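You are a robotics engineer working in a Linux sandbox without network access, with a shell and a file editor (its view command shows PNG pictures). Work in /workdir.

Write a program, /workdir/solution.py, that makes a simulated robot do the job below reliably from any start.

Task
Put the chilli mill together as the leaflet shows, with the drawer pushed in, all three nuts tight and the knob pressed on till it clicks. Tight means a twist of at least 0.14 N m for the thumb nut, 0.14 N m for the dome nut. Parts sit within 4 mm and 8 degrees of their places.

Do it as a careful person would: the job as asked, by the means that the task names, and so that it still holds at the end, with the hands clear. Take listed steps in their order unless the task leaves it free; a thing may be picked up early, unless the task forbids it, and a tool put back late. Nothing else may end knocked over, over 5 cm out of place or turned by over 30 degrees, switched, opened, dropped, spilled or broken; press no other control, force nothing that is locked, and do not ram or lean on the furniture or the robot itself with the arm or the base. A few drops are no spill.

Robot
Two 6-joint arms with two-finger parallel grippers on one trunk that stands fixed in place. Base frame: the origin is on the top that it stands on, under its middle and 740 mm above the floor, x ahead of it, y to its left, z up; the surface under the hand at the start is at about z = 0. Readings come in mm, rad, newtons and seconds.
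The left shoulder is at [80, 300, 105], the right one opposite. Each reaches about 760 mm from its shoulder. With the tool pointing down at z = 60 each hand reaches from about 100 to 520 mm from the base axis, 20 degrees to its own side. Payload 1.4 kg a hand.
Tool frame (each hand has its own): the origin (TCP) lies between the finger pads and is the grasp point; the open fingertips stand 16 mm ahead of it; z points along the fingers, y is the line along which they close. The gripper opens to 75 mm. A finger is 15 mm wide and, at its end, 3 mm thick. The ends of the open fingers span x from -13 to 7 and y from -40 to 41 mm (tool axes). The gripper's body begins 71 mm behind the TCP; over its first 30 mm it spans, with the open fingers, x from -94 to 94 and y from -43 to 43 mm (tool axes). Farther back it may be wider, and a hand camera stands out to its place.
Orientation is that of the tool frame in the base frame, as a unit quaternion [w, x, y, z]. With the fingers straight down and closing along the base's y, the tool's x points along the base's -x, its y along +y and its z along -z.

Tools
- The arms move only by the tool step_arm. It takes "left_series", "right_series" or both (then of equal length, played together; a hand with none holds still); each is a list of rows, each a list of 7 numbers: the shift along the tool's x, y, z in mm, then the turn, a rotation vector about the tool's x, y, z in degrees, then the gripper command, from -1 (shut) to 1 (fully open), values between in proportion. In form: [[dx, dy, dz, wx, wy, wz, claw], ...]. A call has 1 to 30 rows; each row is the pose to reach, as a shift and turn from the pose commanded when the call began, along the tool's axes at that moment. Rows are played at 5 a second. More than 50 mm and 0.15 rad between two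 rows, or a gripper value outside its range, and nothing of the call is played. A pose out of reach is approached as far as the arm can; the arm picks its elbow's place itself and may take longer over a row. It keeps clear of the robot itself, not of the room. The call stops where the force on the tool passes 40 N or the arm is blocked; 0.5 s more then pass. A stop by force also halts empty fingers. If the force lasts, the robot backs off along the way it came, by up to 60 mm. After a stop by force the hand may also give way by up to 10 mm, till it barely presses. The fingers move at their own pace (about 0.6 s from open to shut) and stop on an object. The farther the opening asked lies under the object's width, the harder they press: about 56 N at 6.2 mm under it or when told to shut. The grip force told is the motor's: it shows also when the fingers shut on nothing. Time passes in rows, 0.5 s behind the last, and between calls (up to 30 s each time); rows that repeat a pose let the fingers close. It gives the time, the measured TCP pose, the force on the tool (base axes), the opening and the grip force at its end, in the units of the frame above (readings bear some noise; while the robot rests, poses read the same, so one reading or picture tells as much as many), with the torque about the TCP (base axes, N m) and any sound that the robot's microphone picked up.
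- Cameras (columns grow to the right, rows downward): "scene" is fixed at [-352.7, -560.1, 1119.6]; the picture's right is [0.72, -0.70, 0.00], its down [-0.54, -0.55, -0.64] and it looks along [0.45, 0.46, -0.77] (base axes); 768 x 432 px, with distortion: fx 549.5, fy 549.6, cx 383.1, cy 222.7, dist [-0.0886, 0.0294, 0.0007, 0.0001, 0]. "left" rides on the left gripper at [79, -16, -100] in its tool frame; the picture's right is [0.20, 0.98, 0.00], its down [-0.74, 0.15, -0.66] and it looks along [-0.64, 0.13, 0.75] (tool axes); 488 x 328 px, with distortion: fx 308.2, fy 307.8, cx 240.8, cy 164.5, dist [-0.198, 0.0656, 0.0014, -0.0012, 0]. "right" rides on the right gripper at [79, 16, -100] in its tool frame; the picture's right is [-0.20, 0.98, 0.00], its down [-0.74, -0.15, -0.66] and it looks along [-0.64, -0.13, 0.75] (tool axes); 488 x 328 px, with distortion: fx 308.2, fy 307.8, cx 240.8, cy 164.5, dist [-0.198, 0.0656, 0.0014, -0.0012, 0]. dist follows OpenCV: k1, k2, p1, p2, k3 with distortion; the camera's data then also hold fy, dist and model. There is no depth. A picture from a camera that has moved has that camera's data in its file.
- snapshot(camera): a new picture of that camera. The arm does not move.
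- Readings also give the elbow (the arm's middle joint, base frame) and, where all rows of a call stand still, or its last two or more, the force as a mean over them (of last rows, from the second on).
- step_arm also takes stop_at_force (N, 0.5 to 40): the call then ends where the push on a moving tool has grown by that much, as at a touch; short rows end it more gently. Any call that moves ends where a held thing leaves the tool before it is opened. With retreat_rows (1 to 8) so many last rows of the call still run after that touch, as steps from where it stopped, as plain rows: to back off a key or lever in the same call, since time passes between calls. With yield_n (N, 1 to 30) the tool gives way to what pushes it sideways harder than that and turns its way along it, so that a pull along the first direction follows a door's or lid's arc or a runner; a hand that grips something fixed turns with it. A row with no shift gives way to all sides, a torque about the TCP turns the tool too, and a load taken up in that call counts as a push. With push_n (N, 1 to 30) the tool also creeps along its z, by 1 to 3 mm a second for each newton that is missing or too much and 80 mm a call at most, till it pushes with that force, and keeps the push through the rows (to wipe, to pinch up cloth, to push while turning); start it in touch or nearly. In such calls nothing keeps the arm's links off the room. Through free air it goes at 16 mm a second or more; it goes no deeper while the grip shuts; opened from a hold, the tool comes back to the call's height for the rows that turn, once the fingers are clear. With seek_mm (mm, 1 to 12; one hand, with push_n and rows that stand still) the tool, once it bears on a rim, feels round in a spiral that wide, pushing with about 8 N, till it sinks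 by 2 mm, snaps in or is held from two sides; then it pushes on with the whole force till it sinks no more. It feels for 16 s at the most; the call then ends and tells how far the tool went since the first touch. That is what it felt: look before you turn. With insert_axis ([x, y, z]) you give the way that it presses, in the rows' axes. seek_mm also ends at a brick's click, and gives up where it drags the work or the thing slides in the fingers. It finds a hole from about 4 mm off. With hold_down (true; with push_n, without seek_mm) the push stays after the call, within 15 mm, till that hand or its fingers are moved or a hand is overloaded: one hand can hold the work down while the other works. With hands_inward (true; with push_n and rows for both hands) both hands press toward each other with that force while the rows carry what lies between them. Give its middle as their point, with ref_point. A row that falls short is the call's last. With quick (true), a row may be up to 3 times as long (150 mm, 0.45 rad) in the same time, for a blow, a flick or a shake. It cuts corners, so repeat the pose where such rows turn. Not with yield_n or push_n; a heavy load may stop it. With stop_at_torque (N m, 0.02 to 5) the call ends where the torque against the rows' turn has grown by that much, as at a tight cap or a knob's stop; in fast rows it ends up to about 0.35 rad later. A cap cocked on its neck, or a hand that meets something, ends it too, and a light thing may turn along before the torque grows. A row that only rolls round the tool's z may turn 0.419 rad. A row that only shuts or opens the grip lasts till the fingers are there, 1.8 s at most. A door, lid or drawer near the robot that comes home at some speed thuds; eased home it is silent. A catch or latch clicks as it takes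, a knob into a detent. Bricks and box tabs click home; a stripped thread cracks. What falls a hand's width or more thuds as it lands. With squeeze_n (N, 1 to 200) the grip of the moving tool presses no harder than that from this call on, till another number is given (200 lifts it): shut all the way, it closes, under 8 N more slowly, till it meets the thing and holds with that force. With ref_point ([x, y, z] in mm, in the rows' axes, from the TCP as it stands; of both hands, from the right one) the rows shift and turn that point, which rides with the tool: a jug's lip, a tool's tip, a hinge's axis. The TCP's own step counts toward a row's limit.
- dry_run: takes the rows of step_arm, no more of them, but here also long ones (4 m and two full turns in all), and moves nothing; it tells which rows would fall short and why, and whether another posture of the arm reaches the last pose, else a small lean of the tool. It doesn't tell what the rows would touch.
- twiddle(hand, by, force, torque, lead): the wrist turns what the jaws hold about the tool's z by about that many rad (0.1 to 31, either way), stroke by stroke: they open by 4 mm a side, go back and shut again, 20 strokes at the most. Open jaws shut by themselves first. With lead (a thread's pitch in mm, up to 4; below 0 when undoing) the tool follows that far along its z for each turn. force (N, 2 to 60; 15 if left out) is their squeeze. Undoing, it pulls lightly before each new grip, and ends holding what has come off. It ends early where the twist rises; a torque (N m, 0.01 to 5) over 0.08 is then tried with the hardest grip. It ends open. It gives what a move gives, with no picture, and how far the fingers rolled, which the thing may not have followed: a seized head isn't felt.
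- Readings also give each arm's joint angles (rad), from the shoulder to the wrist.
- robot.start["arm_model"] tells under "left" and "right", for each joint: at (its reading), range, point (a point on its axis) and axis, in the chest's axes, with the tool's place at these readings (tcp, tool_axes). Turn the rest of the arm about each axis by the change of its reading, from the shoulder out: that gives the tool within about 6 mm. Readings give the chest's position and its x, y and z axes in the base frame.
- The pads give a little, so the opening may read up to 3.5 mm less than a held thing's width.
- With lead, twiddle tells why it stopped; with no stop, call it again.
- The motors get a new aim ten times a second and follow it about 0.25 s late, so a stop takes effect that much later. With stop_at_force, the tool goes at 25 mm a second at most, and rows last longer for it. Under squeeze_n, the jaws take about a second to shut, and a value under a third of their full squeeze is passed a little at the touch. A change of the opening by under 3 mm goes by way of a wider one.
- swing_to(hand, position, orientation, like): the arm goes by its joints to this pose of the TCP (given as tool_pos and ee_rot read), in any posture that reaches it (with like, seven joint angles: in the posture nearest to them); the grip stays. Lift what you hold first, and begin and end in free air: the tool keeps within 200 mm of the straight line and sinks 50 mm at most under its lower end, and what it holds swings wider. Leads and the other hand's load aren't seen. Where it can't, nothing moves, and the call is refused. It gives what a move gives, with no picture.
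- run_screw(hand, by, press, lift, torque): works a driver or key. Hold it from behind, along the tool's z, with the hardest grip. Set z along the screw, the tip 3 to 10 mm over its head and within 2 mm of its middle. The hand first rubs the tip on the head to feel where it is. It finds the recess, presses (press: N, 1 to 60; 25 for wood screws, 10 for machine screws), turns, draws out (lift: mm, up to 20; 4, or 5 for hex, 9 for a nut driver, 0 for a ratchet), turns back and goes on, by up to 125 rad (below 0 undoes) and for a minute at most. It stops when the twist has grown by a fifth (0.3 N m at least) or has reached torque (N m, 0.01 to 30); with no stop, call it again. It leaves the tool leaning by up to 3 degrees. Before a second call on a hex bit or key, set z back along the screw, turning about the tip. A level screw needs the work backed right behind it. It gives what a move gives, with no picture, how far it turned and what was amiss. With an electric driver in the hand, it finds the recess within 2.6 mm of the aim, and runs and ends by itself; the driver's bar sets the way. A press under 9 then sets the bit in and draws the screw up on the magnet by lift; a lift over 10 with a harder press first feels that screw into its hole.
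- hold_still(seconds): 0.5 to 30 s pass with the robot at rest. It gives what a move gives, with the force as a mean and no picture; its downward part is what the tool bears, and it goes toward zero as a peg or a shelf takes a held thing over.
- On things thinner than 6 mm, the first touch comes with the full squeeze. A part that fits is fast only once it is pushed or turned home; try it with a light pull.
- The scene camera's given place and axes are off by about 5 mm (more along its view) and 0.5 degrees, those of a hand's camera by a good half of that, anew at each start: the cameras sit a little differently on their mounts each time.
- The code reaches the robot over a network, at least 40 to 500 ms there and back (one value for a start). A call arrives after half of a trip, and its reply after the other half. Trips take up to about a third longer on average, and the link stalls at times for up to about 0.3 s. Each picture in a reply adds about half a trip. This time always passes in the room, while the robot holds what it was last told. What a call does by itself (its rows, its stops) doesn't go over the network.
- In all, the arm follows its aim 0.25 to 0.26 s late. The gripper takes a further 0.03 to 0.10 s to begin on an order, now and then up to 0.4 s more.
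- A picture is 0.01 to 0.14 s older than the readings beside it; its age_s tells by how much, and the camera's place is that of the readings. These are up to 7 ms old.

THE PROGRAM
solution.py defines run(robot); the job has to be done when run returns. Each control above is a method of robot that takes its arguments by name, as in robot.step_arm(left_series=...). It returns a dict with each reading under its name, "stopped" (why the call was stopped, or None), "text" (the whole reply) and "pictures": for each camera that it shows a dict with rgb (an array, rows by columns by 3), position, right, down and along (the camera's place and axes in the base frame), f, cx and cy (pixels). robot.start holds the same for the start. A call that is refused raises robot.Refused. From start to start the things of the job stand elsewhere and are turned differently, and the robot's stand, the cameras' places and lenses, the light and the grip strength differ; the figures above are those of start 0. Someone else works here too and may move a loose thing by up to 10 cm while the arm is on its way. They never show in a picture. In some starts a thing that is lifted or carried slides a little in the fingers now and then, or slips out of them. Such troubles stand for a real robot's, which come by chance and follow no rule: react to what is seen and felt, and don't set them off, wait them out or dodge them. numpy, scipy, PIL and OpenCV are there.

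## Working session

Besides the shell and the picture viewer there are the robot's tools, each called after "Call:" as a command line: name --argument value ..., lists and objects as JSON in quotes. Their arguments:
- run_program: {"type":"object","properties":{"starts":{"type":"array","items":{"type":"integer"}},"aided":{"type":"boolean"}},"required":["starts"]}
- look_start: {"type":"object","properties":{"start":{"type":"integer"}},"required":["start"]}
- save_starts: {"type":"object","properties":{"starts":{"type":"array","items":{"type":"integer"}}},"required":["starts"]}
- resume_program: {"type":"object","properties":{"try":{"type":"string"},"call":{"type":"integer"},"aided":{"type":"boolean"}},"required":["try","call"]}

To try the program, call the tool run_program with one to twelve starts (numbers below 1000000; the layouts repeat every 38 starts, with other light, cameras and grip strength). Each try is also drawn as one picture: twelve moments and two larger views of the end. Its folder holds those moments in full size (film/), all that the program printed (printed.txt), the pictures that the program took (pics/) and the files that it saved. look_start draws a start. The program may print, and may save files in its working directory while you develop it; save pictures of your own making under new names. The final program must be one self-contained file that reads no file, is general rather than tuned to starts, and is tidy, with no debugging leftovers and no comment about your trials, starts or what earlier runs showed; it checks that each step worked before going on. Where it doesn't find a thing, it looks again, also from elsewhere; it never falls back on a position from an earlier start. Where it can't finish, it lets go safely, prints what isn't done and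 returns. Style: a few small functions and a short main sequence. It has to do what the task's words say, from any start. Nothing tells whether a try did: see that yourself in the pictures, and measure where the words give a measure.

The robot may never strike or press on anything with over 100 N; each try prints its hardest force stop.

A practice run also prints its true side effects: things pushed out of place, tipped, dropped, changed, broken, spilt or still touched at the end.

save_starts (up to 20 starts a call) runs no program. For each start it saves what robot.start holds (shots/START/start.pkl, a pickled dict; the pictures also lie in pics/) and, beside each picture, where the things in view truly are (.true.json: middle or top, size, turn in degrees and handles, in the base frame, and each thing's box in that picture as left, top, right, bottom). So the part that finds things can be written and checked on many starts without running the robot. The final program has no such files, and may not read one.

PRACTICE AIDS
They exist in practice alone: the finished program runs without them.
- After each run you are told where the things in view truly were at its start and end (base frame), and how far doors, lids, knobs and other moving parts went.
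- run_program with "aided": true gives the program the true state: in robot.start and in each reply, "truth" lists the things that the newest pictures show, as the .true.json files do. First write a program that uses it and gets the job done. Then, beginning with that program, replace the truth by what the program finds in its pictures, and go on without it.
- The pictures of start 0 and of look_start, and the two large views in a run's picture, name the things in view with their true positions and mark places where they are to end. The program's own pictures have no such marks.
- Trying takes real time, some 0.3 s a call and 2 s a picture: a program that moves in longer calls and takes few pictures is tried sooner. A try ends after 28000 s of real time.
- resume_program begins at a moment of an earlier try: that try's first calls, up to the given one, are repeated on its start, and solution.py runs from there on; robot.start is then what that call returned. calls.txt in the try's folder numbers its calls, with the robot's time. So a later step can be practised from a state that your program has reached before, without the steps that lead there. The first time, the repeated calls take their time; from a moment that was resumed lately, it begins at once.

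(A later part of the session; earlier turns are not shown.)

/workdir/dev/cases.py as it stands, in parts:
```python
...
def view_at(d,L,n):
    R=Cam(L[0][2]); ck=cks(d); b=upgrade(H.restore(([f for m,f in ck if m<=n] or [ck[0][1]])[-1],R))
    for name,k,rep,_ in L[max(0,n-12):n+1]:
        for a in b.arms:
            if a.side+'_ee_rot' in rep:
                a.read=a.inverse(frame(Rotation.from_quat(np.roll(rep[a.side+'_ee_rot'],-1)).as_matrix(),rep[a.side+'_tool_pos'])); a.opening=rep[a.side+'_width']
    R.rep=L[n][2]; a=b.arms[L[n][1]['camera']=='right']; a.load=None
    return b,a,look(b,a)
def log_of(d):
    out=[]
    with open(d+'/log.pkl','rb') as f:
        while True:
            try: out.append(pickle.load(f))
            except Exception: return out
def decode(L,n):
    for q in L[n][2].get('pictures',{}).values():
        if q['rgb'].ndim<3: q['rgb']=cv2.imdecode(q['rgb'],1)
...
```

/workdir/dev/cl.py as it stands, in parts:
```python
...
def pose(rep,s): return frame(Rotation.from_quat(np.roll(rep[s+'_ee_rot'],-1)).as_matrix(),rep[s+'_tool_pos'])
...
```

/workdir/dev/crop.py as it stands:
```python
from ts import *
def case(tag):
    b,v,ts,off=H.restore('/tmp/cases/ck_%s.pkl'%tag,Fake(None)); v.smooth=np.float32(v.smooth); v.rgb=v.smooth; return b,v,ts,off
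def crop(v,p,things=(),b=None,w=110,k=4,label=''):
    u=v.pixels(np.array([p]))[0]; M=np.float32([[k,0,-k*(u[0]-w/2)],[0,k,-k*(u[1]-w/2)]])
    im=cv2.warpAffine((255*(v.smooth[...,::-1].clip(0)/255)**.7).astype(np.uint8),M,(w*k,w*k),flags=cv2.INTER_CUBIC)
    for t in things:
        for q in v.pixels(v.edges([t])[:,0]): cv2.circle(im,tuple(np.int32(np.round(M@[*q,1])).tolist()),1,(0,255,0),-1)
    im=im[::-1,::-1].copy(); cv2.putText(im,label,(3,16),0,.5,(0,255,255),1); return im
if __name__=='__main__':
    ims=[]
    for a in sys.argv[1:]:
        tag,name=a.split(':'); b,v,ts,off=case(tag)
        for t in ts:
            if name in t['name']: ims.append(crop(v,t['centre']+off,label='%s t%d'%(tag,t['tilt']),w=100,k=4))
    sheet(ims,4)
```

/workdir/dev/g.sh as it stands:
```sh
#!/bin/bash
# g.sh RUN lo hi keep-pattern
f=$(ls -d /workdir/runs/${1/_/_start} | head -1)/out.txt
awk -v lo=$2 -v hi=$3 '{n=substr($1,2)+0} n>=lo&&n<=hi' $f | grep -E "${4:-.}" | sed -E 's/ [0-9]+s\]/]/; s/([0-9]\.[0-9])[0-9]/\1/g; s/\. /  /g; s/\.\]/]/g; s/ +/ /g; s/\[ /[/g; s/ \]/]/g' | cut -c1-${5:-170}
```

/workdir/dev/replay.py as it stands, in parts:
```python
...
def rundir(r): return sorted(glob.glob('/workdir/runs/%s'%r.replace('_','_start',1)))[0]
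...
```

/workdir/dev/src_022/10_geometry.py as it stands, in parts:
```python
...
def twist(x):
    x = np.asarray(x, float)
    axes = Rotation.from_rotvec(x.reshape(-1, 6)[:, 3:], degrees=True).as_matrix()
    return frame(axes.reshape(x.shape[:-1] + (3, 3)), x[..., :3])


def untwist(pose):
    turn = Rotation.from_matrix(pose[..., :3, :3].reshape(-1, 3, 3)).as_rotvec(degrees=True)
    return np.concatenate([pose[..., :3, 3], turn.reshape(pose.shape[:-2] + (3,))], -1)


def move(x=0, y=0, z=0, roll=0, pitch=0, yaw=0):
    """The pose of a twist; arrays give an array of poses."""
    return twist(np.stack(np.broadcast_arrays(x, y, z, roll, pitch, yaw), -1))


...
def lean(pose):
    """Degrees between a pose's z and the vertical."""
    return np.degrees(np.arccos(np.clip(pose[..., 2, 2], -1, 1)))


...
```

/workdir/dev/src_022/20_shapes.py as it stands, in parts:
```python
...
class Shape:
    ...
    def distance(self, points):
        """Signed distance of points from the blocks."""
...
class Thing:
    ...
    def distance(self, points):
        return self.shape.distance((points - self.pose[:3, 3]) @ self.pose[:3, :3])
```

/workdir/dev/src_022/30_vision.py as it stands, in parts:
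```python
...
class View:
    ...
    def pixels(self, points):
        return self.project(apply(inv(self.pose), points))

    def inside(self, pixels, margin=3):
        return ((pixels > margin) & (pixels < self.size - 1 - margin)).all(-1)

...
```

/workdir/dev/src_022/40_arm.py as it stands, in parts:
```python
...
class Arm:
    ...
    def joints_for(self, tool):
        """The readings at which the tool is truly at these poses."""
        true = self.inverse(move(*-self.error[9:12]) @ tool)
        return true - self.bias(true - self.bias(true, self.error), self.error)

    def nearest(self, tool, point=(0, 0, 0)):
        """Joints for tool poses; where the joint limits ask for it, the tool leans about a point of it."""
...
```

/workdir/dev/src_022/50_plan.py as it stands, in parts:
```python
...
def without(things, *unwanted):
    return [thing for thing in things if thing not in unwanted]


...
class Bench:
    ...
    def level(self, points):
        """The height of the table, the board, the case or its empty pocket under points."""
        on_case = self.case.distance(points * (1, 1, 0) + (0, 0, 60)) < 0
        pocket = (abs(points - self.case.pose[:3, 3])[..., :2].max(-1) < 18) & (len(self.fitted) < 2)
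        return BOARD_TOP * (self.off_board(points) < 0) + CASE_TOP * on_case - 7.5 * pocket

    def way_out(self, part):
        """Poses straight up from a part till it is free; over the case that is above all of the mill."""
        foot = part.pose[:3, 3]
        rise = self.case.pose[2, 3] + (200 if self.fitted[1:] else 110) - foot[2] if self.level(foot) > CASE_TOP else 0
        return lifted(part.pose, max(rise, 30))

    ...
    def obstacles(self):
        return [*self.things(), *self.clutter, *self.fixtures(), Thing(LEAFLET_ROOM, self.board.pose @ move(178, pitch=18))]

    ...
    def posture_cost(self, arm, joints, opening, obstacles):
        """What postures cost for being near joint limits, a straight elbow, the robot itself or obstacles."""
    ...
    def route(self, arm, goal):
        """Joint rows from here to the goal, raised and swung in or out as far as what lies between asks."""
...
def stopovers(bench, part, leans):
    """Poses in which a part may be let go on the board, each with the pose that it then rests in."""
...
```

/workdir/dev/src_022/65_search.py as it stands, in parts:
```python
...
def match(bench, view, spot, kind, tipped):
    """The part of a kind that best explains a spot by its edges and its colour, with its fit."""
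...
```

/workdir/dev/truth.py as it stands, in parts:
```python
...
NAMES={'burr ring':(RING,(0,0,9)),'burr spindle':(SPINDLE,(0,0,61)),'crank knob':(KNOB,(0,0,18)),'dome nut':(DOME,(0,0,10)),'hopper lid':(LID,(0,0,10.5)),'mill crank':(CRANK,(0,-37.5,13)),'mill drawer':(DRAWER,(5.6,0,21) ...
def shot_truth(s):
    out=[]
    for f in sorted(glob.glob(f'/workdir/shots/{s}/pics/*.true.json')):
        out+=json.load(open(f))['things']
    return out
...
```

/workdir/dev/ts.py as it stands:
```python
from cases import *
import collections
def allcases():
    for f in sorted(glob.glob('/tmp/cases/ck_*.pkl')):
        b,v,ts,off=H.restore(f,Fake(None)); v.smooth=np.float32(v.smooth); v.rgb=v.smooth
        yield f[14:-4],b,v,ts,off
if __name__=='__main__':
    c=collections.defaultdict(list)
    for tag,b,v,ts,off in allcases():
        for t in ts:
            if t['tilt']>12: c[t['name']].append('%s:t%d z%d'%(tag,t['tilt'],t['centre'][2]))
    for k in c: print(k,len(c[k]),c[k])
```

View /tmp/a.png

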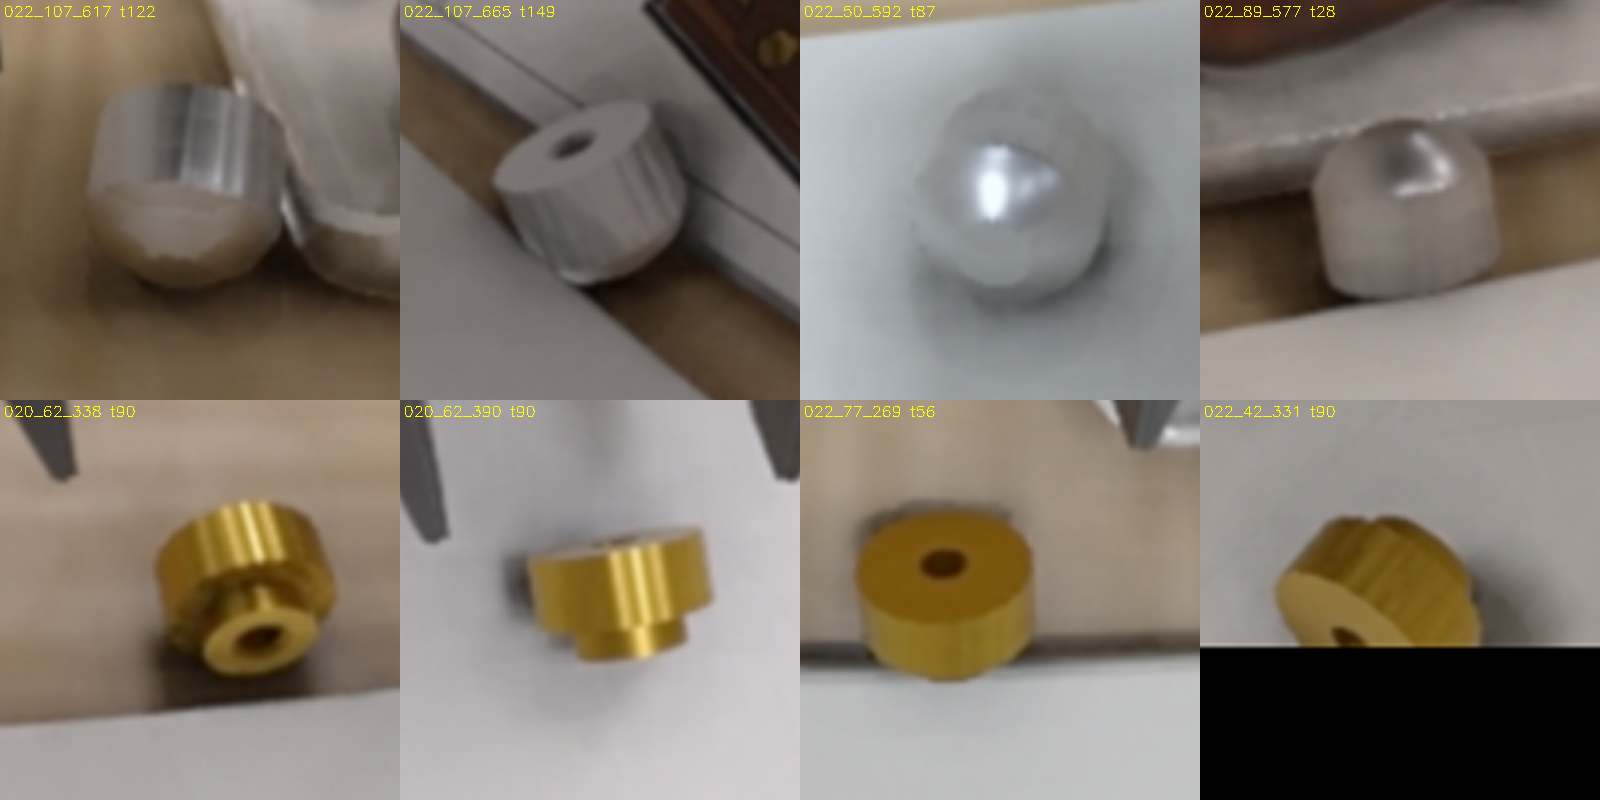

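```bash
cd /workdir/dev; cat > o1.py <<'E'
from ts import *
from crop import case
import time
H.QUIET[0]=True
part_i=int(sys.argv[1]); out=[]
for n,f in enumerate(sorted(glob.glob('/tmp/cases/ck_*.pkl'))):
    if n%2!=part_i: continue
    tag=f[14:-4]
    if tag.startswith(('020_71','020_48','020_50')) and int(tag.split('_')[2])%3: continue
    b,v,ts,off=case(tag)
    for t in ts[:2]:
        kind=NAMES[t['name']][0]; c=np.array(t['centre'])+off
        if not v.inside(v.pixels(c[None]),40)[0]: continue
        b.loose=[p for p in b.loose if p.kind is not kind and p.distance(c)>5]; b.fitted=[p for p in b.fitted if norm(p.middle-c)>10]
        spot=c*(1,1,0)+(0,0,b.level(c)+9); ray=v.pose[:3,3]-c; spot=c+ray*(spot-c)[2]/ray[2]
        t0=time.time(); p0,f0=match(b,v,spot,kind,False); p1,f1=match(b,v,spot,kind,True)
        print('%-14s %-12s true %3d | up s%2d lean %3d d%4.1f | all s%2d lean %3d d%4.1f share %.2f dist %d t %.1f'%(tag,kind.name,t['tilt'],100*f0.support,lean(p0.pose),norm(p0.middle-c),100*f1.support,lean(p1.pose),norm(p1.middle-c),f1.share,norm(ray),time.time()-t0),flush=True)
E
export OPENBLAS_NUM_THREADS=1; (timeout 560 python o1.py 0 > /tmp/o0.txt 2>&1 &); timeout 560 python o1.py 1 > /tmp/o1.txt 2>&1; sleep 10; cat /tmp/o0.txt /tmp/o1.txt > /tmp/o.txt; wc -l /tmp/o.txt
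cat > o1s.py <<'E'
import re,collections,numpy as np,sys
S=collections.defaultdict(list)
for l in open('/tmp/o.txt'):
    m=re.match(r'(\S+) +(.*?) +true +(\d+) \| up s *(-?\d+) lean +(\d+) d *([\d.]+) \| all s *(-?\d+) lean +(\d+) d *([\d.]+) share ([\d.]+)',l)
    if not m: print(l.strip()); continue
    tag,k=m[1],m[2]; t,s0,l0,d0,s1,l1,d1,sh=map(float,m.groups()[2:])
    if abs(t-l1)>15 or d1>8 or t>20: print(l.strip())
    if t<12 and sh>.6: S[k].append(s0)
for k in S: print(k,len(S[k]),np.percentile(S[k],[0,5,10,25,50,90]).round())
E
python o1s.py
```

```text
388 /tmp/o.txt
020_40_168     burr ring    true   0 | up s50 lean   0 d 0.9 | all s58 lean 179 d 0.9 share 1.00 dist 183 t 0.9
020_40_500     spacer ring  true  30 | up s56 lean  29 d 2.5 | all s60 lean  29 d 3.4 share 1.00 dist 180 t 2.4
020_43_483     spacer ring  true  27 | up s67 lean  26 d 2.6 | all s68 lean  26 d 2.3 share 1.00 dist 188 t 2.4
020_47_27      drawer       true   0 | up s42 lean   1 d 7.3 | all s50 lean 174 d 4.5 share 0.82 dist 174 t 9.0
020_47_635     crank        true 177 | up s24 lean   2 d19.6 | all s50 lean 175 d 1.3 share 1.00 dist 188 t 7.2
020_47_731     crank        true  90 | up s19 lean   6 d169.7 | all s39 lean 104 d166.1 share 1.00 dist 177 t 5.9
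020_59_163     burr ring    true   0 | up s50 lean   4 d 5.0 | all s64 lean 179 d 2.3 share 1.00 dist 170 t 1.2
020_62_338     thumb nut    true  90 | up s37 lean  15 d 8.1 | all s58 lean  88 d 8.8 share 1.00 dist 185 t 1.5
020_62_360     thumb nut    true  90 | up s28 lean   1 d 3.7 | all s44 lean  89 d 2.3 share 1.00 dist 174 t 1.5
020_62_390     thumb nut    true  90 | up s15 lean   1 d 5.8 | all s52 lean  89 d 4.9 share 1.00 dist 178 t 1.4
020_62_41      burr ring    true   0 | up s18 lean   2 d31.2 | all s33 lean  90 d32.7 share 1.00 dist 253 t 0.7
020_62_43      thumb nut    true  90 | up s34 lean  16 d 2.9 | all s50 lean  90 d 2.1 share 1.00 dist 191 t 1.6
020_62_741     dome nut     true   0 | up s22 lean   1 d 5.2 | all s68 lean 124 d 9.3 share 0.02 dist 173 t 1.1
020_71_231     spindle      true  81 | up s14 lean   5 d74.5 | all s10 lean  97 d96.4 share 0.26 dist 224 t 0.8
020_71_231     burr ring    true  90 | up s-24 lean   3 d93.3 | all s59 lean  89 d 2.0 share 1.00 dist 221 t 0.6
020_71_795     spindle      true  85 | up s14 lean   2 d43.7 | all s36 lean  95 d 5.2 share 0.94 dist 174 t 1.1
020_71_795     burr ring    true 180 | up s43 lean   2 d 2.6 | all s43 lean   2 d 2.6 share 0.86 dist 209 t 0.6
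022_103_272    drawer       true   0 | up s52 lean   0 d19.2 | all s42 lean  10 d 9.1 share 0.82 dist 178 t 6.0
022_103_371    drawer       true   0 | up s45 lean   5 d 5.4 | all s49 lean  88 d33.2 share 0.74 dist 177 t 6.0
022_103_434    drawer       true   0 | up s51 lean   0 d22.5 | all s50 lean  87 d32.1 share 0.75 dist 177 t 6.0
022_103_505    drawer       true   0 | up s55 lean   0 d22.2 | all s49 lean  87 d31.4 share 0.74 dist 178 t 5.9
022_103_535    drawer       true   0 | up s52 lean   0 d 6.5 | all s48 lean  88 d32.8 share 0.74 dist 175 t 5.9
022_103_669    burr ring    true   0 | up s64 lean   0 d 2.0 | all s75 lean 179 d 2.0 share 1.00 dist 185 t 0.6
022_107_133    burr ring    true   0 | up s64 lean   0 d 1.4 | all s75 lean 179 d 1.3 share 1.00 dist 173 t 0.7
022_42_339     thumb nut    true  90 | up s45 lean   4 d 5.9 | all s65 lean  89 d 1.5 share 1.00 dist 181 t 1.1
022_50_436     lid          true  22 | up s55 lean  21 d 8.4 | all s55 lean  21 d 8.4 share 1.00 dist 178 t 0.6
022_50_592     dome nut     true  87 | up s42 lean   3 d10.2 | all s41 lean  32 d 8.2 share 1.00 dist 166 t 1.0
022_62_111     burr ring    true   0 | up s60 lean   1 d 2.5 | all s71 lean 177 d 2.3 share 1.00 dist 262 t 0.6
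022_62_41      thumb nut    true  90 | up s11 lean   2 d10.4 | all s47 lean  89 d12.0 share 1.00 dist 191 t 1.2
022_66_120     burr ring    true   0 | up s59 lean   4 d 2.9 | all s70 lean 174 d 3.2 share 1.00 dist 194 t 0.7
022_71_127     drawer       true   0 | up s25 lean   3 d14.6 | all s46 lean 175 d 4.0 share 0.86 dist 184 t 5.9
022_71_203     burr ring    true   0 | up s64 lean   0 d 2.0 | all s74 lean 179 d 2.0 share 1.00 dist 178 t 0.6
022_77_269     thumb nut    true  56 | up s37 lean  33 d 7.7 | all s61 lean  55 d 7.5 share 1.00 dist 178 t 1.1
022_77_40      thumb nut    true  57 | up s23 lean   3 d11.3 | all s49 lean  55 d 7.3 share 1.00 dist 190 t 1.0
022_77_558     spacer ring  true   0 | up s66 lean   8 d 3.3 | all s77 lean  18 d 3.1 share 1.00 dist 173 t 1.1
022_89_519     crank        true   0 | up s59 lean   0 d 1.7 | all s40 lean 136 d56.1 share 1.00 dist 196 t 5.0
022_89_577     dome nut     true  28 | up s62 lean   7 d 3.5 | all s72 lean  19 d 0.9 share 1.00 dist 177 t 1.1
020_42_129     burr ring    true   0 | up s62 lean   1 d 1.4 | all s71 lean 179 d 1.6 share 1.00 dist 187 t 1.1
020_47_225     burr ring    true   0 | up s60 lean   0 d 0.3 | all s73 lean 179 d 0.4 share 1.00 dist 169 t 0.9
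020_47_633     crank        true 177 | up s22 lean   4 d 7.4 | all s28 lean 163 d 7.4 share 0.83 dist 190 t 5.1
020_47_640     crank        true 177 | up s62 lean  10 d 6.1 | all s62 lean  10 d 6.1 share 1.00 dist 175 t 5.9
020_47_679     crank        true  90 | up s19 lean   2 d105.0 | all s30 lean  89 d60.6 share 1.00 dist 159 t 5.6
020_48_177     spindle      true  90 | up s13 lean   1 d106.0 | all s45 lean  90 d 1.7 share 0.98 dist 245 t 1.2
020_48_303     spindle      true  90 | up s15 lean   4 d60.6 | all s37 lean  96 d 4.2 share 0.73 dist 182 t 1.4
020_50_243     burr ring    true   0 | up s55 lean   0 d 2.2 | all s71 lean 178 d 2.2 share 0.98 dist 172 t 0.8
020_50_600     burr ring    true   0 | up s55 lean   0 d 0.9 | all s66 lean 178 d 1.0 share 1.00 dist 176 t 0.7
020_54_582     thumb nut    true   0 | up s69 lean   1 d10.5 | all s69 lean   1 d10.5 share 1.00 dist 168 t 1.4
020_54_771     dome nut     true   0 | up s81 lean   0 d 1.1 | all s76 lean 177 d 3.2 share 0.51 dist 175 t 1.0
020_62_354     thumb nut    true  90 | up s15 lean   4 d 5.3 | all s51 lean  88 d 4.0 share 1.00 dist 190 t 1.5
020_62_409     thumb nut    true  90 | up s27 lean   0 d 8.3 | all s67 lean  89 d 1.0 share 1.00 dist 188 t 1.4
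020_62_416     thumb nut    true  90 | up s25 lean   2 d 4.8 | all s51 lean  89 d 1.9 share 1.00 dist 172 t 1.3
020_65_166     burr ring    true   0 | up s65 lean   0 d 1.0 | all s75 lean 179 d 0.9 share 1.00 dist 173 t 1.2
020_65_348     knob         true   0 | up s23 lean   1 d 0.6 | all s55 lean  28 d 8.9 share 0.46 dist 253 t 1.2
020_71_240     spindle      true  81 | up s 8 lean   2 d52.9 | all s31 lean  84 d 4.2 share 0.96 dist 175 t 1.0
020_71_240     burr ring    true  90 | up s13 lean   3 d22.0 | all s42 lean  88 d 1.2 share 1.00 dist 170 t 0.5
020_71_456     spindle      true  81 | up s15 lean   3 d83.7 | all s40 lean  89 d 5.9 share 0.87 dist 211 t 1.1
020_71_456     burr ring    true  90 | up s15 lean   3 d10.0 | all s50 lean  88 d 1.8 share 0.80 dist 209 t 0.6
020_71_498     spindle      true  81 | up s 0 lean   0 d251.3 | all s 0 lean   0 d251.3 share 0.00 dist 174 t 0.7
020_71_498     burr ring    true  90 | up s26 lean   7 d40.9 | all s36 lean  89 d 1.8 share 0.15 dist 171 t 0.7
020_71_513     spindle      true  81 | up s13 lean   4 d54.0 | all s37 lean 101 d25.6 share 0.66 dist 183 t 1.4
020_71_513     burr ring    true  90 | up s21 lean   2 d23.2 | all s44 lean  89 d 1.0 share 0.88 dist 179 t 0.7
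020_71_597     spindle      true  90 | up s15 lean   6 d62.6 | all s35 lean  91 d 2.1 share 1.00 dist 192 t 1.2
020_71_597     burr ring    true  95 | up s16 lean   1 d57.4 | all s23 lean  95 d82.8 share 1.00 dist 205 t 0.6
020_71_687     dome nut     true   0 | up s 0 lean   0 d 0.2 | all s-3 lean  55 d 7.4 share 0.01 dist 207 t 0.3
020_71_777     burr ring    true 180 | up s35 lean   0 d 1.3 | all s35 lean   0 d 1.3 share 1.00 dist 201 t 1.0
022_103_242    drawer       true   0 | up s40 lean   0 d15.0 | all s51 lean  88 d35.1 share 0.74 dist 172 t 6.0
022_103_309    drawer       true   0 | up s52 lean   0 d 6.4 | all s59 lean 173 d 5.5 share 0.79 dist 176 t 5.9
022_103_565    drawer       true   0 | up s46 lean   5 d 5.8 | all s49 lean  88 d31.1 share 0.75 dist 178 t 5.9
022_103_864    knob         true   0 | up s49 lean   1 d 2.9 | all s53 lean  75 d 3.7 share 0.62 dist 259 t 0.9
022_107_515    spacer ring  true  25 | up s52 lean  24 d 2.3 | all s54 lean  24 d 1.9 share 1.00 dist 173 t 1.7
022_107_617    dome nut     true 122 | up s35 lean   7 d 7.5 | all s50 lean 123 d 1.9 share 1.00 dist 161 t 0.9
022_107_665    dome nut     true 149 | up s30 lean   2 d 8.0 | all s71 lean 120 d 2.1 share 1.00 dist 186 t 1.0
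022_50_142     burr ring    true   0 | up s50 lean   0 d 1.3 | all s57 lean 178 d 1.2 share 1.00 dist 178 t 0.7
022_50_56      drawer       true   0 | up s39 lean   7 d 2.9 | all s48 lean  88 d37.0 share 0.74 dist 176 t 5.9
022_62_37      thumb nut    true  90 | up s30 lean   3 d 4.6 | all s55 lean  89 d 2.4 share 1.00 dist 196 t 1.2
022_77_173     burr ring    true   0 | up s49 lean   0 d 5.0 | all s72 lean 177 d 5.3 share 1.00 dist 188 t 0.7
022_77_282     thumb nut    true  56 | up s32 lean  29 d 9.3 | all s68 lean  55 d 7.5 share 1.00 dist 178 t 1.2
022_89_51      burr ring    true   0 | up s43 lean   2 d 1.7 | all s52 lean 173 d 4.1 share 1.00 dist 179 t 0.7
drawer 59 [25. 42. 50. 55. 61. 70.]
burr ring 32 [18. 44. 49. 52. 57. 64.]
thumb nut 51 [39. 54. 62. 68. 74. 78.]
knob 31 [49. 51. 55. 60. 66. 77.]
hopper 23 [37. 47. 60. 62. 63. 69.]
lid 25 [48. 50. 53. 58. 60. 69.]
crank 18 [48. 48. 52. 58. 60. 70.]
dome nut 24 [41. 49. 51. 57. 63. 76.]
spindle 27 [49. 50. 52. 54. 58. 65.]
spacer ring 26 [38. 50. 52. 64. 72. 82.]
```

```bash
cd /workdir/dev; python - <<'E'
import cv2,numpy as np,json,glob
ims=[cv2.imread(glob.glob('/workdir/shots/%d/pics/*scene.png'%s)[0]) for s in (1,12,22,31)]
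cv2.imwrite('/tmp/a.png',np.vstack([np.hstack(ims[:2]),np.hstack(ims[2:])]))
from truth import *
for s in (1,12):
    print({(t['name'],tuple(t['centre']),tuple(t['size']),t['yaw']) for t in shot_truth(s) if t['name'] not in NAMES})
E
python crop.py 020_71_777:ring 020_71_795:ring 020_47_225:ring 022_77_173:ring 022_107_133:ring 020_71_456:ring 020_71_513:ring 022_50_142:ring; mv /tmp/a.png /tmp/b.png;  python - <<'E'
import cv2,numpy as np,json,glob
ims=[cv2.imread(glob.glob('/workdir/shots/%d/pics/*scene.png'%s)[0]) for s in (1,12,22,31)]
cv2.imwrite('/tmp/a.png',np.vstack([np.hstack(ims[:2]),np.hstack(ims[2:])]))
E
```

```text
{('leaflet', (564.0, 10.0, 133.0), (420.0, 193.0, 265.0), -91.0), ('mill case', (260.0, 10.0, 59.0), (180.0, 140.0, 98.0), -90.0), ('red drumette', (220.0, -562.0, 18.0), (82.0, 37.0, 28.0), 176.0), ('yellow drumette', (220.0, -499.0, 19.0), (82.0, 37.0, 29.0), -2.0), ('oblong dish', (220.0, -500.0, 6.0), (125.0, 200.0, 12.0), 180.0), ('white prep board', (285.0, 10.0, 5.0), (760.0, 320.0, 10.0), -90.0)}
{('mill case', (310.0, -90.0, 59.0), (180.0, 140.0, 98.0), -90.0), ('leaflet', (620.0, -103.0, 133.0), (420.0, 193.0, 265.0), -89.0), ('brown drumette', (270.0, -538.0, 18.0), (82.0, 36.0, 28.0), -176.0), ('yellow drumette', (270.0, -599.0, 19.0), (82.0, 37.0, 29.0), -2.0), ('oblong dish', (270.0, -600.0, 6.0), (125.0, 200.0, 12.0), 180.0), ('white prep board', (335.0, -90.0, 5.0), (760.0, 320.0, 10.0), -90.0)}
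```

View /tmp/a.png

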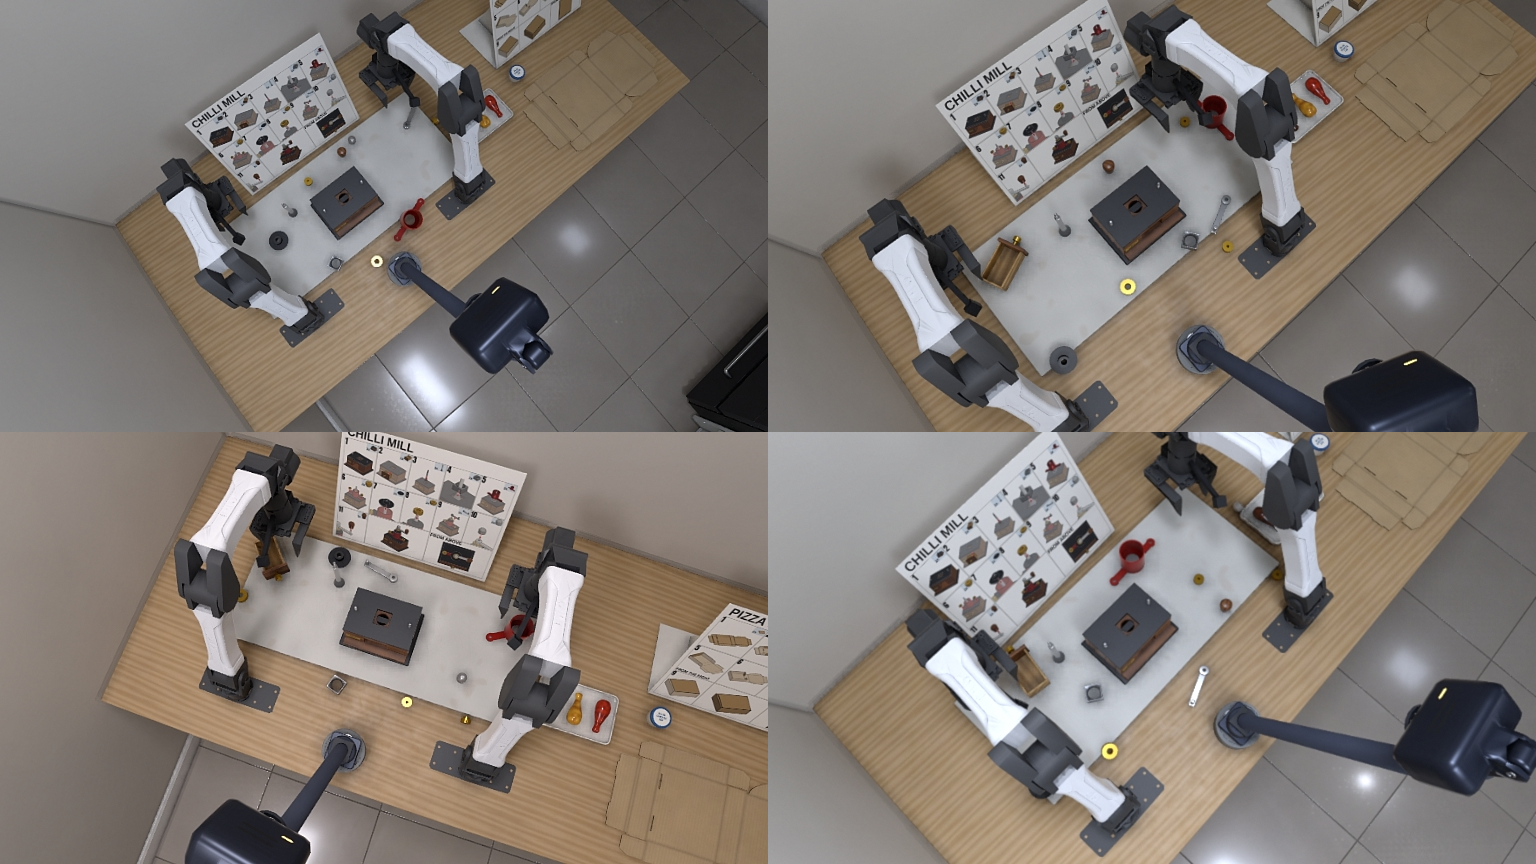

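View /tmp/b.png

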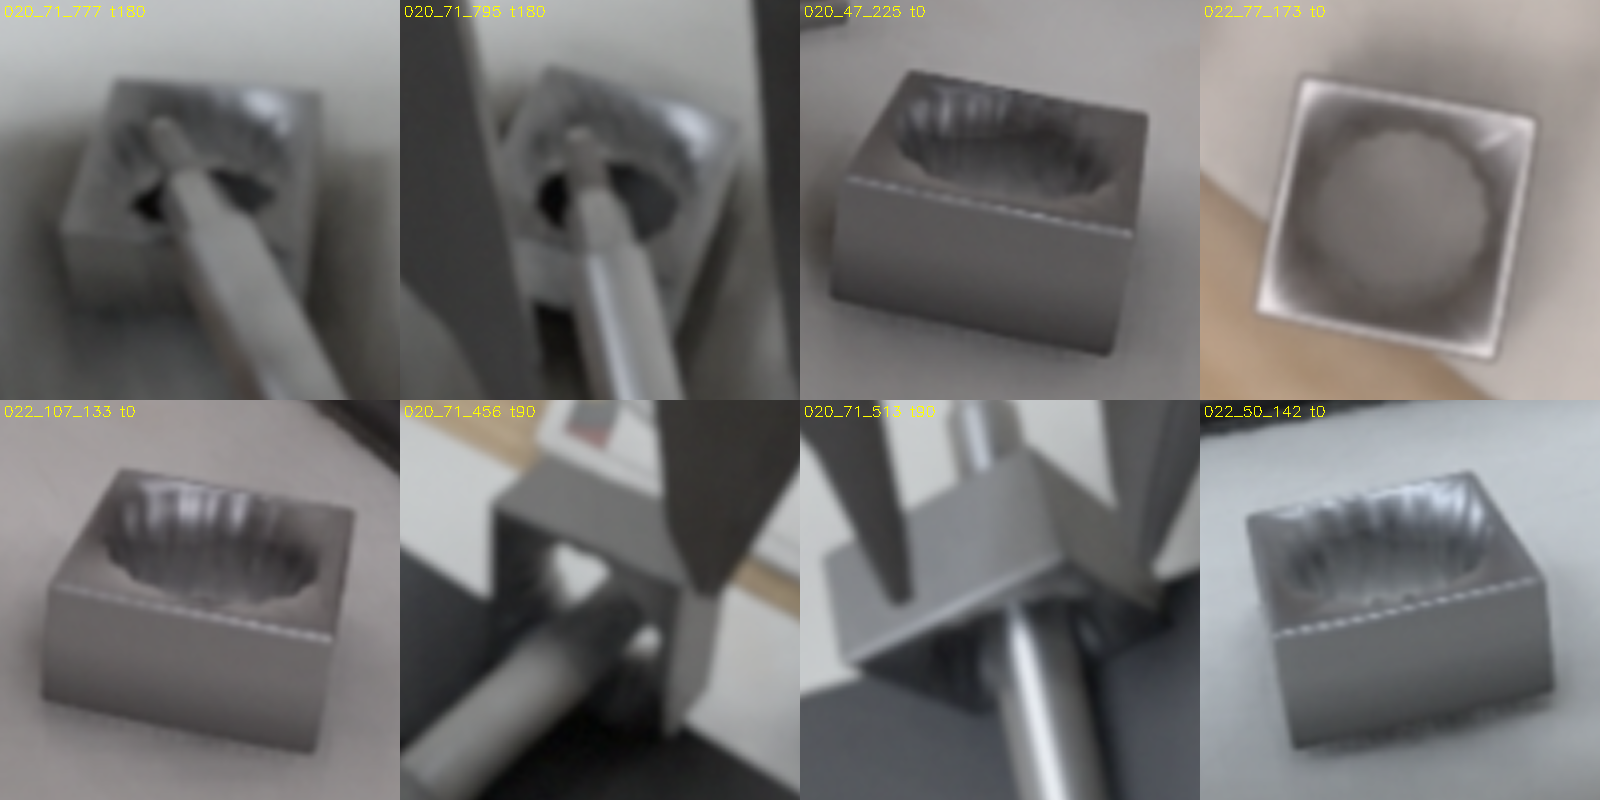

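```bash
cd /workdir/dev; cat > dm.py <<'E'
from cases import *
import collections
W=collections.defaultdict(list)
for d in sorted(glob.glob('/workdir/runs/022_start*')):
    L=log_of(d); txt=open(d+'/out.txt').read()
    for m in re.finditer(r'\[(\d+) \d+s\]   load (.*?) \[',txt):
        n=int(m[1]); s=L[n][1].get('camera')
        while s and s+'_width' not in L[n][2]: n-=1
        if s: W[m[2]].append(L[n][2][s+'_width'])
    if 'DONE 10' not in txt: continue
    case=[t for e in L[:40] for t in e[2].get('truth',[]) if t['name']=='mill case'][0]; c=np.array(case['centre'][:2])+(5,0)
    marks={int(m[1]):m[2] for m in re.finditer(r'\[(\d+) \d+s\] (STEP \d+|press|let go|CONFIRMED|best_stroke)',txt)}
    n0=min(k for k,v in marks.items() if v=='STEP 7'); last={}; out=[]
    for n in range(n0,len(L)):
        for t in L[n][2].get('truth',[]):
            if t['name'] in ('dome nut','hopper lid','crank knob','mill hopper','spacer ring') and t['centre'][2]>100 and norm(t['centre'][:2]-c)<90:
                last[t['name'].split()[-1][:3]]=(*(t['centre'][:2]-c).astype(int).tolist(),int(t['centre'][2]))
        if n in marks or n==len(L)-1:
            s=' '.join('%s%d,%d'%(k,*last[k][:2]) for k in ('hop','lid','nut') if k in last)+(' kno%d,%d,%d'%last['kno'] if 'kno' in last else '')
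            if not out or out[-1][1]!=s: out.append((marks.get(n,'end'),s))
    print(d[-12:],' | '.join('%s: %s'%o for o in out))
for k in W: print(k,[x.width for x in PARTS if x.name==k][0],np.percentile(W[k],[0,2,10,50,90,98,100]).round(1))
E
python dm.py
```

```text
022_start103 STEP 7: hop1,-1 lid0,0 | let go: hop1,-1 lid0,1 | let go: hop1,-1 lid0,0 | let go: hop1,0 lid0,0 nut0,0 | let go: hop1,0 lid2,0 nut2,1 | let go: hop1,0 lid2,0 nut1,1 | press: hop1,0 lid1,-2 nut1,-4 kno-13,-80,198 | press: hop1,0 lid1,-2 nut2,-3 kno-13,-79,197 | let go: hop1,0 lid2,0 nut3,-1 kno3,-79,199
022_start113 STEP 7: hop0,-1 lid0,-1 | STEP 7: hop1,-1 lid0,-1 | let go: hop1,-1 lid1,-2 | let go: hop1,-1 lid0,-2 nut0,-2 | let go: hop1,-1 lid2,-1 nut2,-1 | let go: hop1,-1 lid2,-1 nut1,0 | press: hop1,-1 lid1,0 nut2,0 kno-8,-78,199 | let go: hop1,-1 lid2,-1 nut2,-2 kno-1,-80,198
/022_start42 STEP 7: hop1,0 lid0,0 | let go: hop1,0 lid2,0 | let go: hop1,0 lid0,0 nut0,0 | let go: hop1,0 lid2,-1 nut3,-1 | let go: hop1,0 lid2,0 nut1,-1 | press: hop1,0 lid1,0 nut2,-1 kno-11,-78,199 | let go: hop1,0 lid3,0 nut3,-1 kno0,-79,199
/022_start47 STEP 7: hop1,0 lid0,0 | let go: hop1,0 lid1,-1 | let go: hop1,0 lid0,0 nut1,0 | let go: hop1,0 lid1,-1 nut1,-2 | let go: hop1,0 lid1,-1 nut1,-1 | press: hop1,0 lid1,-1 nut1,-2 kno1,-80,198
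/022_start48 STEP 7: hop1,0 lid0,0 | let go: hop1,0 lid1,-1 nut0,0 | let go: hop2,0 lid3,0 nut4,0 | let go: hop2,0 lid2,0 nut2,0 | press: hop2,0 lid1,-1 nut1,-1 kno-10,-78,198 | let go: hop2,0 lid2,-1 nut1,-2 kno-1,-79,198
/022_start71 STEP 7: hop1,0 lid0,0 | let go: hop1,0 lid-1,0 nut-1,0 | let go: hop1,0 lid0,-1 nut0,-2 | press: hop1,0 lid1,-1 nut1,-1 kno-10,-78,198 | let go: hop1,0 lid2,0 nut2,0 kno-2,-78,199 | press: hop1,0 lid2,0 nut1,0 kno-3,-78,199 | press: hop1,0 lid1,0 nut1,0 kno-4,-78,198 | press: hop1,0 lid0,-1 nut-1,-3 kno-5,-81,196 | let go: hop1,0 lid1,-1 nut1,-3 kno0,-81,196
/022_start77 STEP 7: hop1,0 lid1,1 | let go: hop1,0 lid1,0 | let go: hop1,0 lid1,0 nut1,0 | let go: hop1,0 lid1,0 nut1,-1 | let go: hop1,0 lid1,0 nut1,0 | press: hop1,0 lid1,0 nut2,0 kno-8,-77,198 | let go: hop1,0 lid2,1 nut1,0 kno0,-78,199
/022_start89 STEP 7: hop1,0 lid1,0 | let go: hop1,0 lid0,0 | let go: hop1,0 lid2,-1 | let go: hop1,0 lid1,-1 nut1,-1 | best_stroke: hop1,0 lid1,-1 nut1,-2 | let go: hop1,0 lid2,-1 nut3,-1 | let go: hop1,0 lid2,-1 nut2,-1 | press: hop1,0 lid1,0 nut2,-1 kno-6,-79,198 | let go: hop1,0 lid1,-1 nut1,-2 kno-2,-80,198
lid 23.7 [22.1 22.1 22.1 22.6 22.8 22.9 22.9]
drawer 56 [54.7 54.8 55.  55.1 55.3 55.8 55.9]
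spindle 12 [10.8 10.9 10.9 11.1 11.4 11.5 11.5]
burr ring 36 [35.  35.  35.1 35.3 35.6 35.6 35.9]
hopper 58.5 [57.3 57.3 57.3 57.5 58.2 58.4 58.4]
thumb nut 24.7 [21.9 21.9 22.2 22.4 23.7 23.7 23.7]
spacer ring 33.6 [32.  32.  32.  32.3 32.7 32.9 32.9]
crank 21.6 [18.6 18.6 18.6 18.8 20.  21.  21.7]
dome nut 24.8 [22.7 22.8 22.9 23.  25.4 25.6 25.7]
knob 28 [27.  27.  27.1 27.4 27.6 27.6 27.6]
```

```bash
cd /workdir/dev; ./g.sh 022_107 610 660 'TROUB|STOP|load|plan|approach|let go|text|STEP' 200; echo; grep -h -B0 -E "TROUBLE" ../runs/022_start*/out.txt | sed -E 's/^\[[0-9]+ [0-9]+s\] //' | sort | uniq -c | sort -rn
```

```text
[610] STEP 9 dome nut
[610] plan ['dome nut'] -> right 0.3 tilt 30 az 50
[611] text: every row is in reach
[612] text: every row is in reach
[613] text: every row is in reach
[614] text: every row is in reach
[617] approach ['dome nut'] -> True
[627] load dome nut [21.3 -435.0 20.2 -9.5 0.6 0.9] spindle[315 10 137] y-148 t0 nut[315 -56 102] y148 t0 nut[315 76 102] y5 t0 nut[339 -418 35] y166 t130
[629] load dome nut [2.0 1.4 214.6 -0.9 -2.2 140.0] spindle[315 10 137] y-148 t0 nut[315 -56 102] y148 t0 nut[315 76 102] y5 t0 nut[315 8 231] y-51 t122
[629] TROUBLE the dome nut has slid in the fingers
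[632] let go [308.5 -20.3 266.8]
[632] STEP inspect
[632] STEP 9 dome nut

     47 --
     15 TROUBLE no grip on the burr ring leads to its place
      7 TROUBLE no grip on the dome nut leads to its place
      5 TROUBLE the dome nut is not found
      3 TROUBLE the thumb nut is not in the fingers
      3 TROUBLE the right arm does not get to its place
      3 TROUBLE the left arm was stopped on its way
      2 TROUBLE the right arm was stopped on its way
      2 TROUBLE the drawer cannot be picked up
      1 TROUBLE the lid is not in the fingers
      1 TROUBLE the left arm does not get to its place
      1 TROUBLE the knob is not on its seat
      1 TROUBLE the drawer is not in the fingers
      1 TROUBLE the drawer cannot be lined up
      1 TROUBLE the dome nut is not on its seat
      1 TROUBLE the dome nut has slid in the fingers
      1 TROUBLE the crank is not on its seat
```

```bash
cd /workdir/dev; ./g.sh 022_71 30 135 'TROUB|STOP|load|plan|approach|let go|text|STEP|settle' 170 | head -70
```

```text
[50] STEP 0 drawer
[50] plan ['crank'] -> left 5.4 tilt 22 az 30
[52] text: left hand would fall short: row 4, 5 (row 4: joint 4 at its end (1 is at the shoulder); short by 191.0 mm and 3.99 rad; another posture of the arm reaches the 
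[53] text: every row is in reach
[57] approach ['crank'] -> True
[63] settle 6 miss [-0.2 -1.8 1.9] slack 0.6
[65] settle 1 miss [0.1 -0.4 -0.7] slack 0.6
[69] load crank [-178.1 -74.9 17.7 0.3 -1.8 174.4] spindle[395 55 71] y-90 t0 crank[140 -131 35] y85 t1 knob[462 -107 28] y132 t0
[72] load crank [3.0 214.4 20.0 -1.2 1.0 -30.5] spindle[395 55 71] y-90 t0 crank[297 92 40] y-120 t1 knob[462 -107 28] y132 t0
[78] settle 6 miss [-0.5 0.0 -1.0] slack 0.7
[79] load crank [7.5 212.1 5.1 -0.7 0.3 -30.1] spindle[395 55 71] y-90 t0 crank[303 89 24] y-120 t1 knob[462 -107 28] y132 t0
[82] let go [303.2 115.6 67.6]
[83] plan ['drawer'] -> left 5.1 tilt 15 az -120
[84] text: every row is in reach
[85] text: every row is in reach
[88] approach ['drawer'] -> True
[91] settle 3 miss [0.2 0.3 -0.4] slack 0.7
[95] load drawer [43.7 358.4 31.3 -2.3 -0.2 -169.0] drawer[353 269 60] y101 t0 spindle[395 55 71] y-90 t0
[97] load drawer [65.4 295.6 25.4 -0.3 -0.3 59.9] drawer[384 214 52] y-30 t2 spindle[395 55 71] y-90 t0
[100] settle 3 miss [-0.2 0.6 0.2] slack 0.2
[101] load drawer [65.0 297.9 4.4 0.7 0.0 60.1] drawer[384 214 32] y-30 t1 spindle[395 55 71] y-90 t0
[102] settle 1 miss [0.9 -0.2 -0.3] slack 0.2
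[103] load drawer [68.8 296.7 5.1 0.0 -0.3 60.0] drawer[387 213 33] y-30 t2 spindle[395 55 71] y-90 t0
[104] settle 1 miss [-0.2 0.5 -0.8] slack 0.2
[105] load drawer [68.2 297.2 5.9 0.0 -0.1 60.1] drawer[387 212 33] y-30 t2 spindle[395 55 71] y-90 t0
[106] settle 1 miss [1.1 0.8 -0.3] slack 0.2
[107] load drawer [68.5 299.7 4.7 0.3 -0.3 60.6] drawer[386 212 33] y-30 t1 spindle[395 55 71] y-90 t0
[107] TROUBLE the drawer cannot be lined up
[111] load drawer [91.7 276.8 22.1 -0.3 -1.1 -119.8] drawer[403 186 52] y150 t2 spindle[395 55 71] y-90 t0
[114] settle 3 miss [-0.5 0.3 0.0] slack 0.4
[115] load drawer [92.3 284.3 4.5 0.1 0.1 -120.0] drawer[403 192 35] y150 t1 spindle[395 55 71] y-90 t0
[118] let go [399.0 192.1 83.8]
[119] STEP inspect
[119] STEP 0 drawer
[119] plan ['drawer'] -> left 0.4 tilt 15 az 0
[120] text: every row is in reach
[121] text: every row is in reach
[122] text: every row is in reach
[123] text: every row is in reach
[127] approach ['drawer'] -> True
[128] settle 1 miss [-0.5 1.2 0.4] slack 0.2
[131] settle 2 miss [0.8 0.7 -0.2] slack 0.2
[135] load drawer [93.3 287.8 32.2 -0.5 0.2 -120.1] drawer[406 191 62] y150 t1 spindle[395 55 71] y-90 t0
```

```bash
cd /workdir/dev; python cl.py 022_107:626:634; ./g.sh 022_107 626 633 . 170 | cut -c1-150; cat > r1.py <<'E'
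from cases import *
d=rundir('022_107'); L=log_of(d); decode(L,629); H.QUIET[0]=True
b,a,v=view_at(d,L,629)
part=[p for p in b.loose if p.kind is DOME][0]; part.pose=b.case.pose@twist([2.0,1.4,214.6,-0.9,-2.2,140.0]); a.load=part; a.grip=inv(a.tool)@part.pose
print(b.way_out(part)[:,2,3])
poses = np.array([held for held, _ in stopovers(b, part, (0, 0.8 * part.kind.tipping, 90))]); print(len(poses))
costs = b.posture_cost(a, a.joints_for(poses @ inv(a.grip)), OPEN, without(b.obstacles(), part))
tot=costs + lean(poses) / 3 + norm((poses - part.pose)[:, :3, 3], axis=1) / 100; i=np.argmin(tot); print(np.sort(tot)[:10],untwist(poses[i]))
print(len(b.route(a,a.nearest(move(z=25)@poses[i]@inv(a.grip)))))
E
python r1.py
```

```text
022_107
626 r 5 at [ 332.8 -416.6   43.4] off [ -6.1   4.4 -19.2] [  6  41  30 -18  -9   2] F [-0.2  0.9 -3.9] w 25.3 slack 0.74 
628 r 23 at [319.1  13.8 239.1] off [ 3.3 -4.2  5. ] [ -9 -15   5  -6  11   8] F [-2.9 -2.6 -4.1] w 22.9 slack 0.19 
630 r 5 at [323.1  14.2 264.2] off [-0.9  2.   2.8] [  7 -10   8 -14   5   2] F [-1.4 -2.1 -2.6] w 22.9 slack 0.05 
631 r 2 at [325.3  12.5 263.9] off [-2.9 -0.5  0.9] [ 5  1 -8 13  0 -4] F [0.3 2.3 2.1] w 38.1 slack 0.05 
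632 r 4 at [300.6 -14.  271.6] off [ 0.4 -0.8 -5.6] [ -5  23 -16  25 -11 -17] F [2.7 2.3 2.3] w 38.1 slack 0.09 
633 r 2 at [301.6 -15.6 268.3] off [-3.9 -0.8 -1.9] [ 7 -2  6 10  0 -1] F [0.7 1.5 1.3] w 75.0 slack 0.09 
634 r 5 at [309.2 -19.4 261.1] off [-0.4 -0.1 -9. ] [ 5 24 -5 20 15 16] F [1.8 3.4 2.1] w 75.0 slack 0.24 
[627] fit dome nut s45 l182 [-0.3 -0.0 -2.8 0.0 -2.2 0.0] at [350.6 -425.7 30.3] lean 9.6 yaw 1.2
[627] load dome nut [21.3 -435.0 20.2 -9.5 0.6 0.9] spindle[315 10 137] y-148 t0 nut[315 -56 102] y148 t0 nut[315 76 102] y5 t0 nut[339 -418 35] y166 
[629] sight right s62 l502 [0.5 0.2 -0.5 -0.2 0.0 -0.0]
[629] fit dome nut s65 l125 [-1.8 0.2 -3.2 0.0 -2.3 -0.0] at [329.2 10.7 224.7] lean 1.9 yaw 140.3
[629] load dome nut [2.0 1.4 214.6 -0.9 -2.2 140.0] spindle[315 10 137] y-148 t0 nut[315 -56 102] y148 t0 nut[315 76 102] y5 t0 nut[315 8 231] y-51 t1
[629] TROUBLE the dome nut has slid in the fingers
[632] let go [308.5 -20.3 266.8]
[632] STEP inspect
[632] DONE inspect
[632] CHECKPOINT 9_632
[632] STEP 9 dome nut
[632] close_look [327 9 197]
   sight right s62 l506 [ 0.23  1.06 -0.09 -0.27  0.05 -0.24]
[224.69 239.69 254.69]
216
[526.93 527.15 527.2  527.23 527.26 527.26 527.27 527.29 527.36 527.41] [457.    16.37  17.92  -2.85 -61.5  169.14]Traceback (most recent call last):
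  File "/workdir/dev/r1.py", line 9, in <module>
    print(len(b.route(a,a.nearest(move(z=25)@poses[i]@inv(a.grip)))))
              ~~~~~~~^^^^^^^^^^^^^^^^^^^^^^^^^^^^^^^^^^^^^^^^^^^^^^
  File "/workdir/dev/mill.py", line 973, in route
    raise Trouble('there is no free way for the %s arm' % arm.side)
mill.Trouble: there is no free way for the right arm
```

```bash
cd /workdir/dev; grep -h "would fall short" ../runs/022_start*/out.txt | grep -v "another posture" | sed -E 's/^\[[0-9]+ [0-9]+s\] +//' | cut -c1-330 | awk 'NR%9==0' | head -14; grep -h "would fall short" ../runs/022_start*/out.txt | grep -c -v "another posture"; grep -h "would fall short" ../runs/022_start*/out.txt | grep "another posture" | sed -E 's/^\[[0-9]+ [0-9]+s\] +//' | cut -c1-400 | head -3; grep -c "approach" ../runs/022_start*/out.txt
```

```text
text: left hand would fall short: row 8 (row 8: the arm would meet the robot's body; short by 7.0 mm and 0.0 rad; no clear posture reaches the last pose from here; it does with the tool turned by [-0.244, -0.07, -0.035] rad about the base axes)
15
text: left hand would fall short: row 7, 8 (row 7: joint 6 at its end (1 is at the shoulder); short by 14.0 mm and 2.915 rad; another posture of the arm reaches the last pose)
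text: left hand would fall short: row 7, 8 (row 7: joint 6 at its end (1 is at the shoulder); short by 13.0 mm and 2.74 rad; another posture of the arm reaches the last pose)
text: left hand would fall short: row 4, 5, 6, 7, 8 (row 4: joint 4 at its end (1 is at the shoulder); short by 31.0 mm and 3.299 rad; another posture of the arm reaches the last pose)
../runs/022_start103/out.txt:31
../runs/022_start107/out.txt:17
../runs/022_start113/out.txt:16
../runs/022_start42/out.txt:14
../runs/022_start47/out.txt:27
../runs/022_start48/out.txt:12
../runs/022_start50/out.txt:16
../runs/022_start62/out.txt:5
../runs/022_start66/out.txt:4
../runs/022_start71/out.txt:15
../runs/022_start77/out.txt:18
../runs/022_start89/out.txt:15
```

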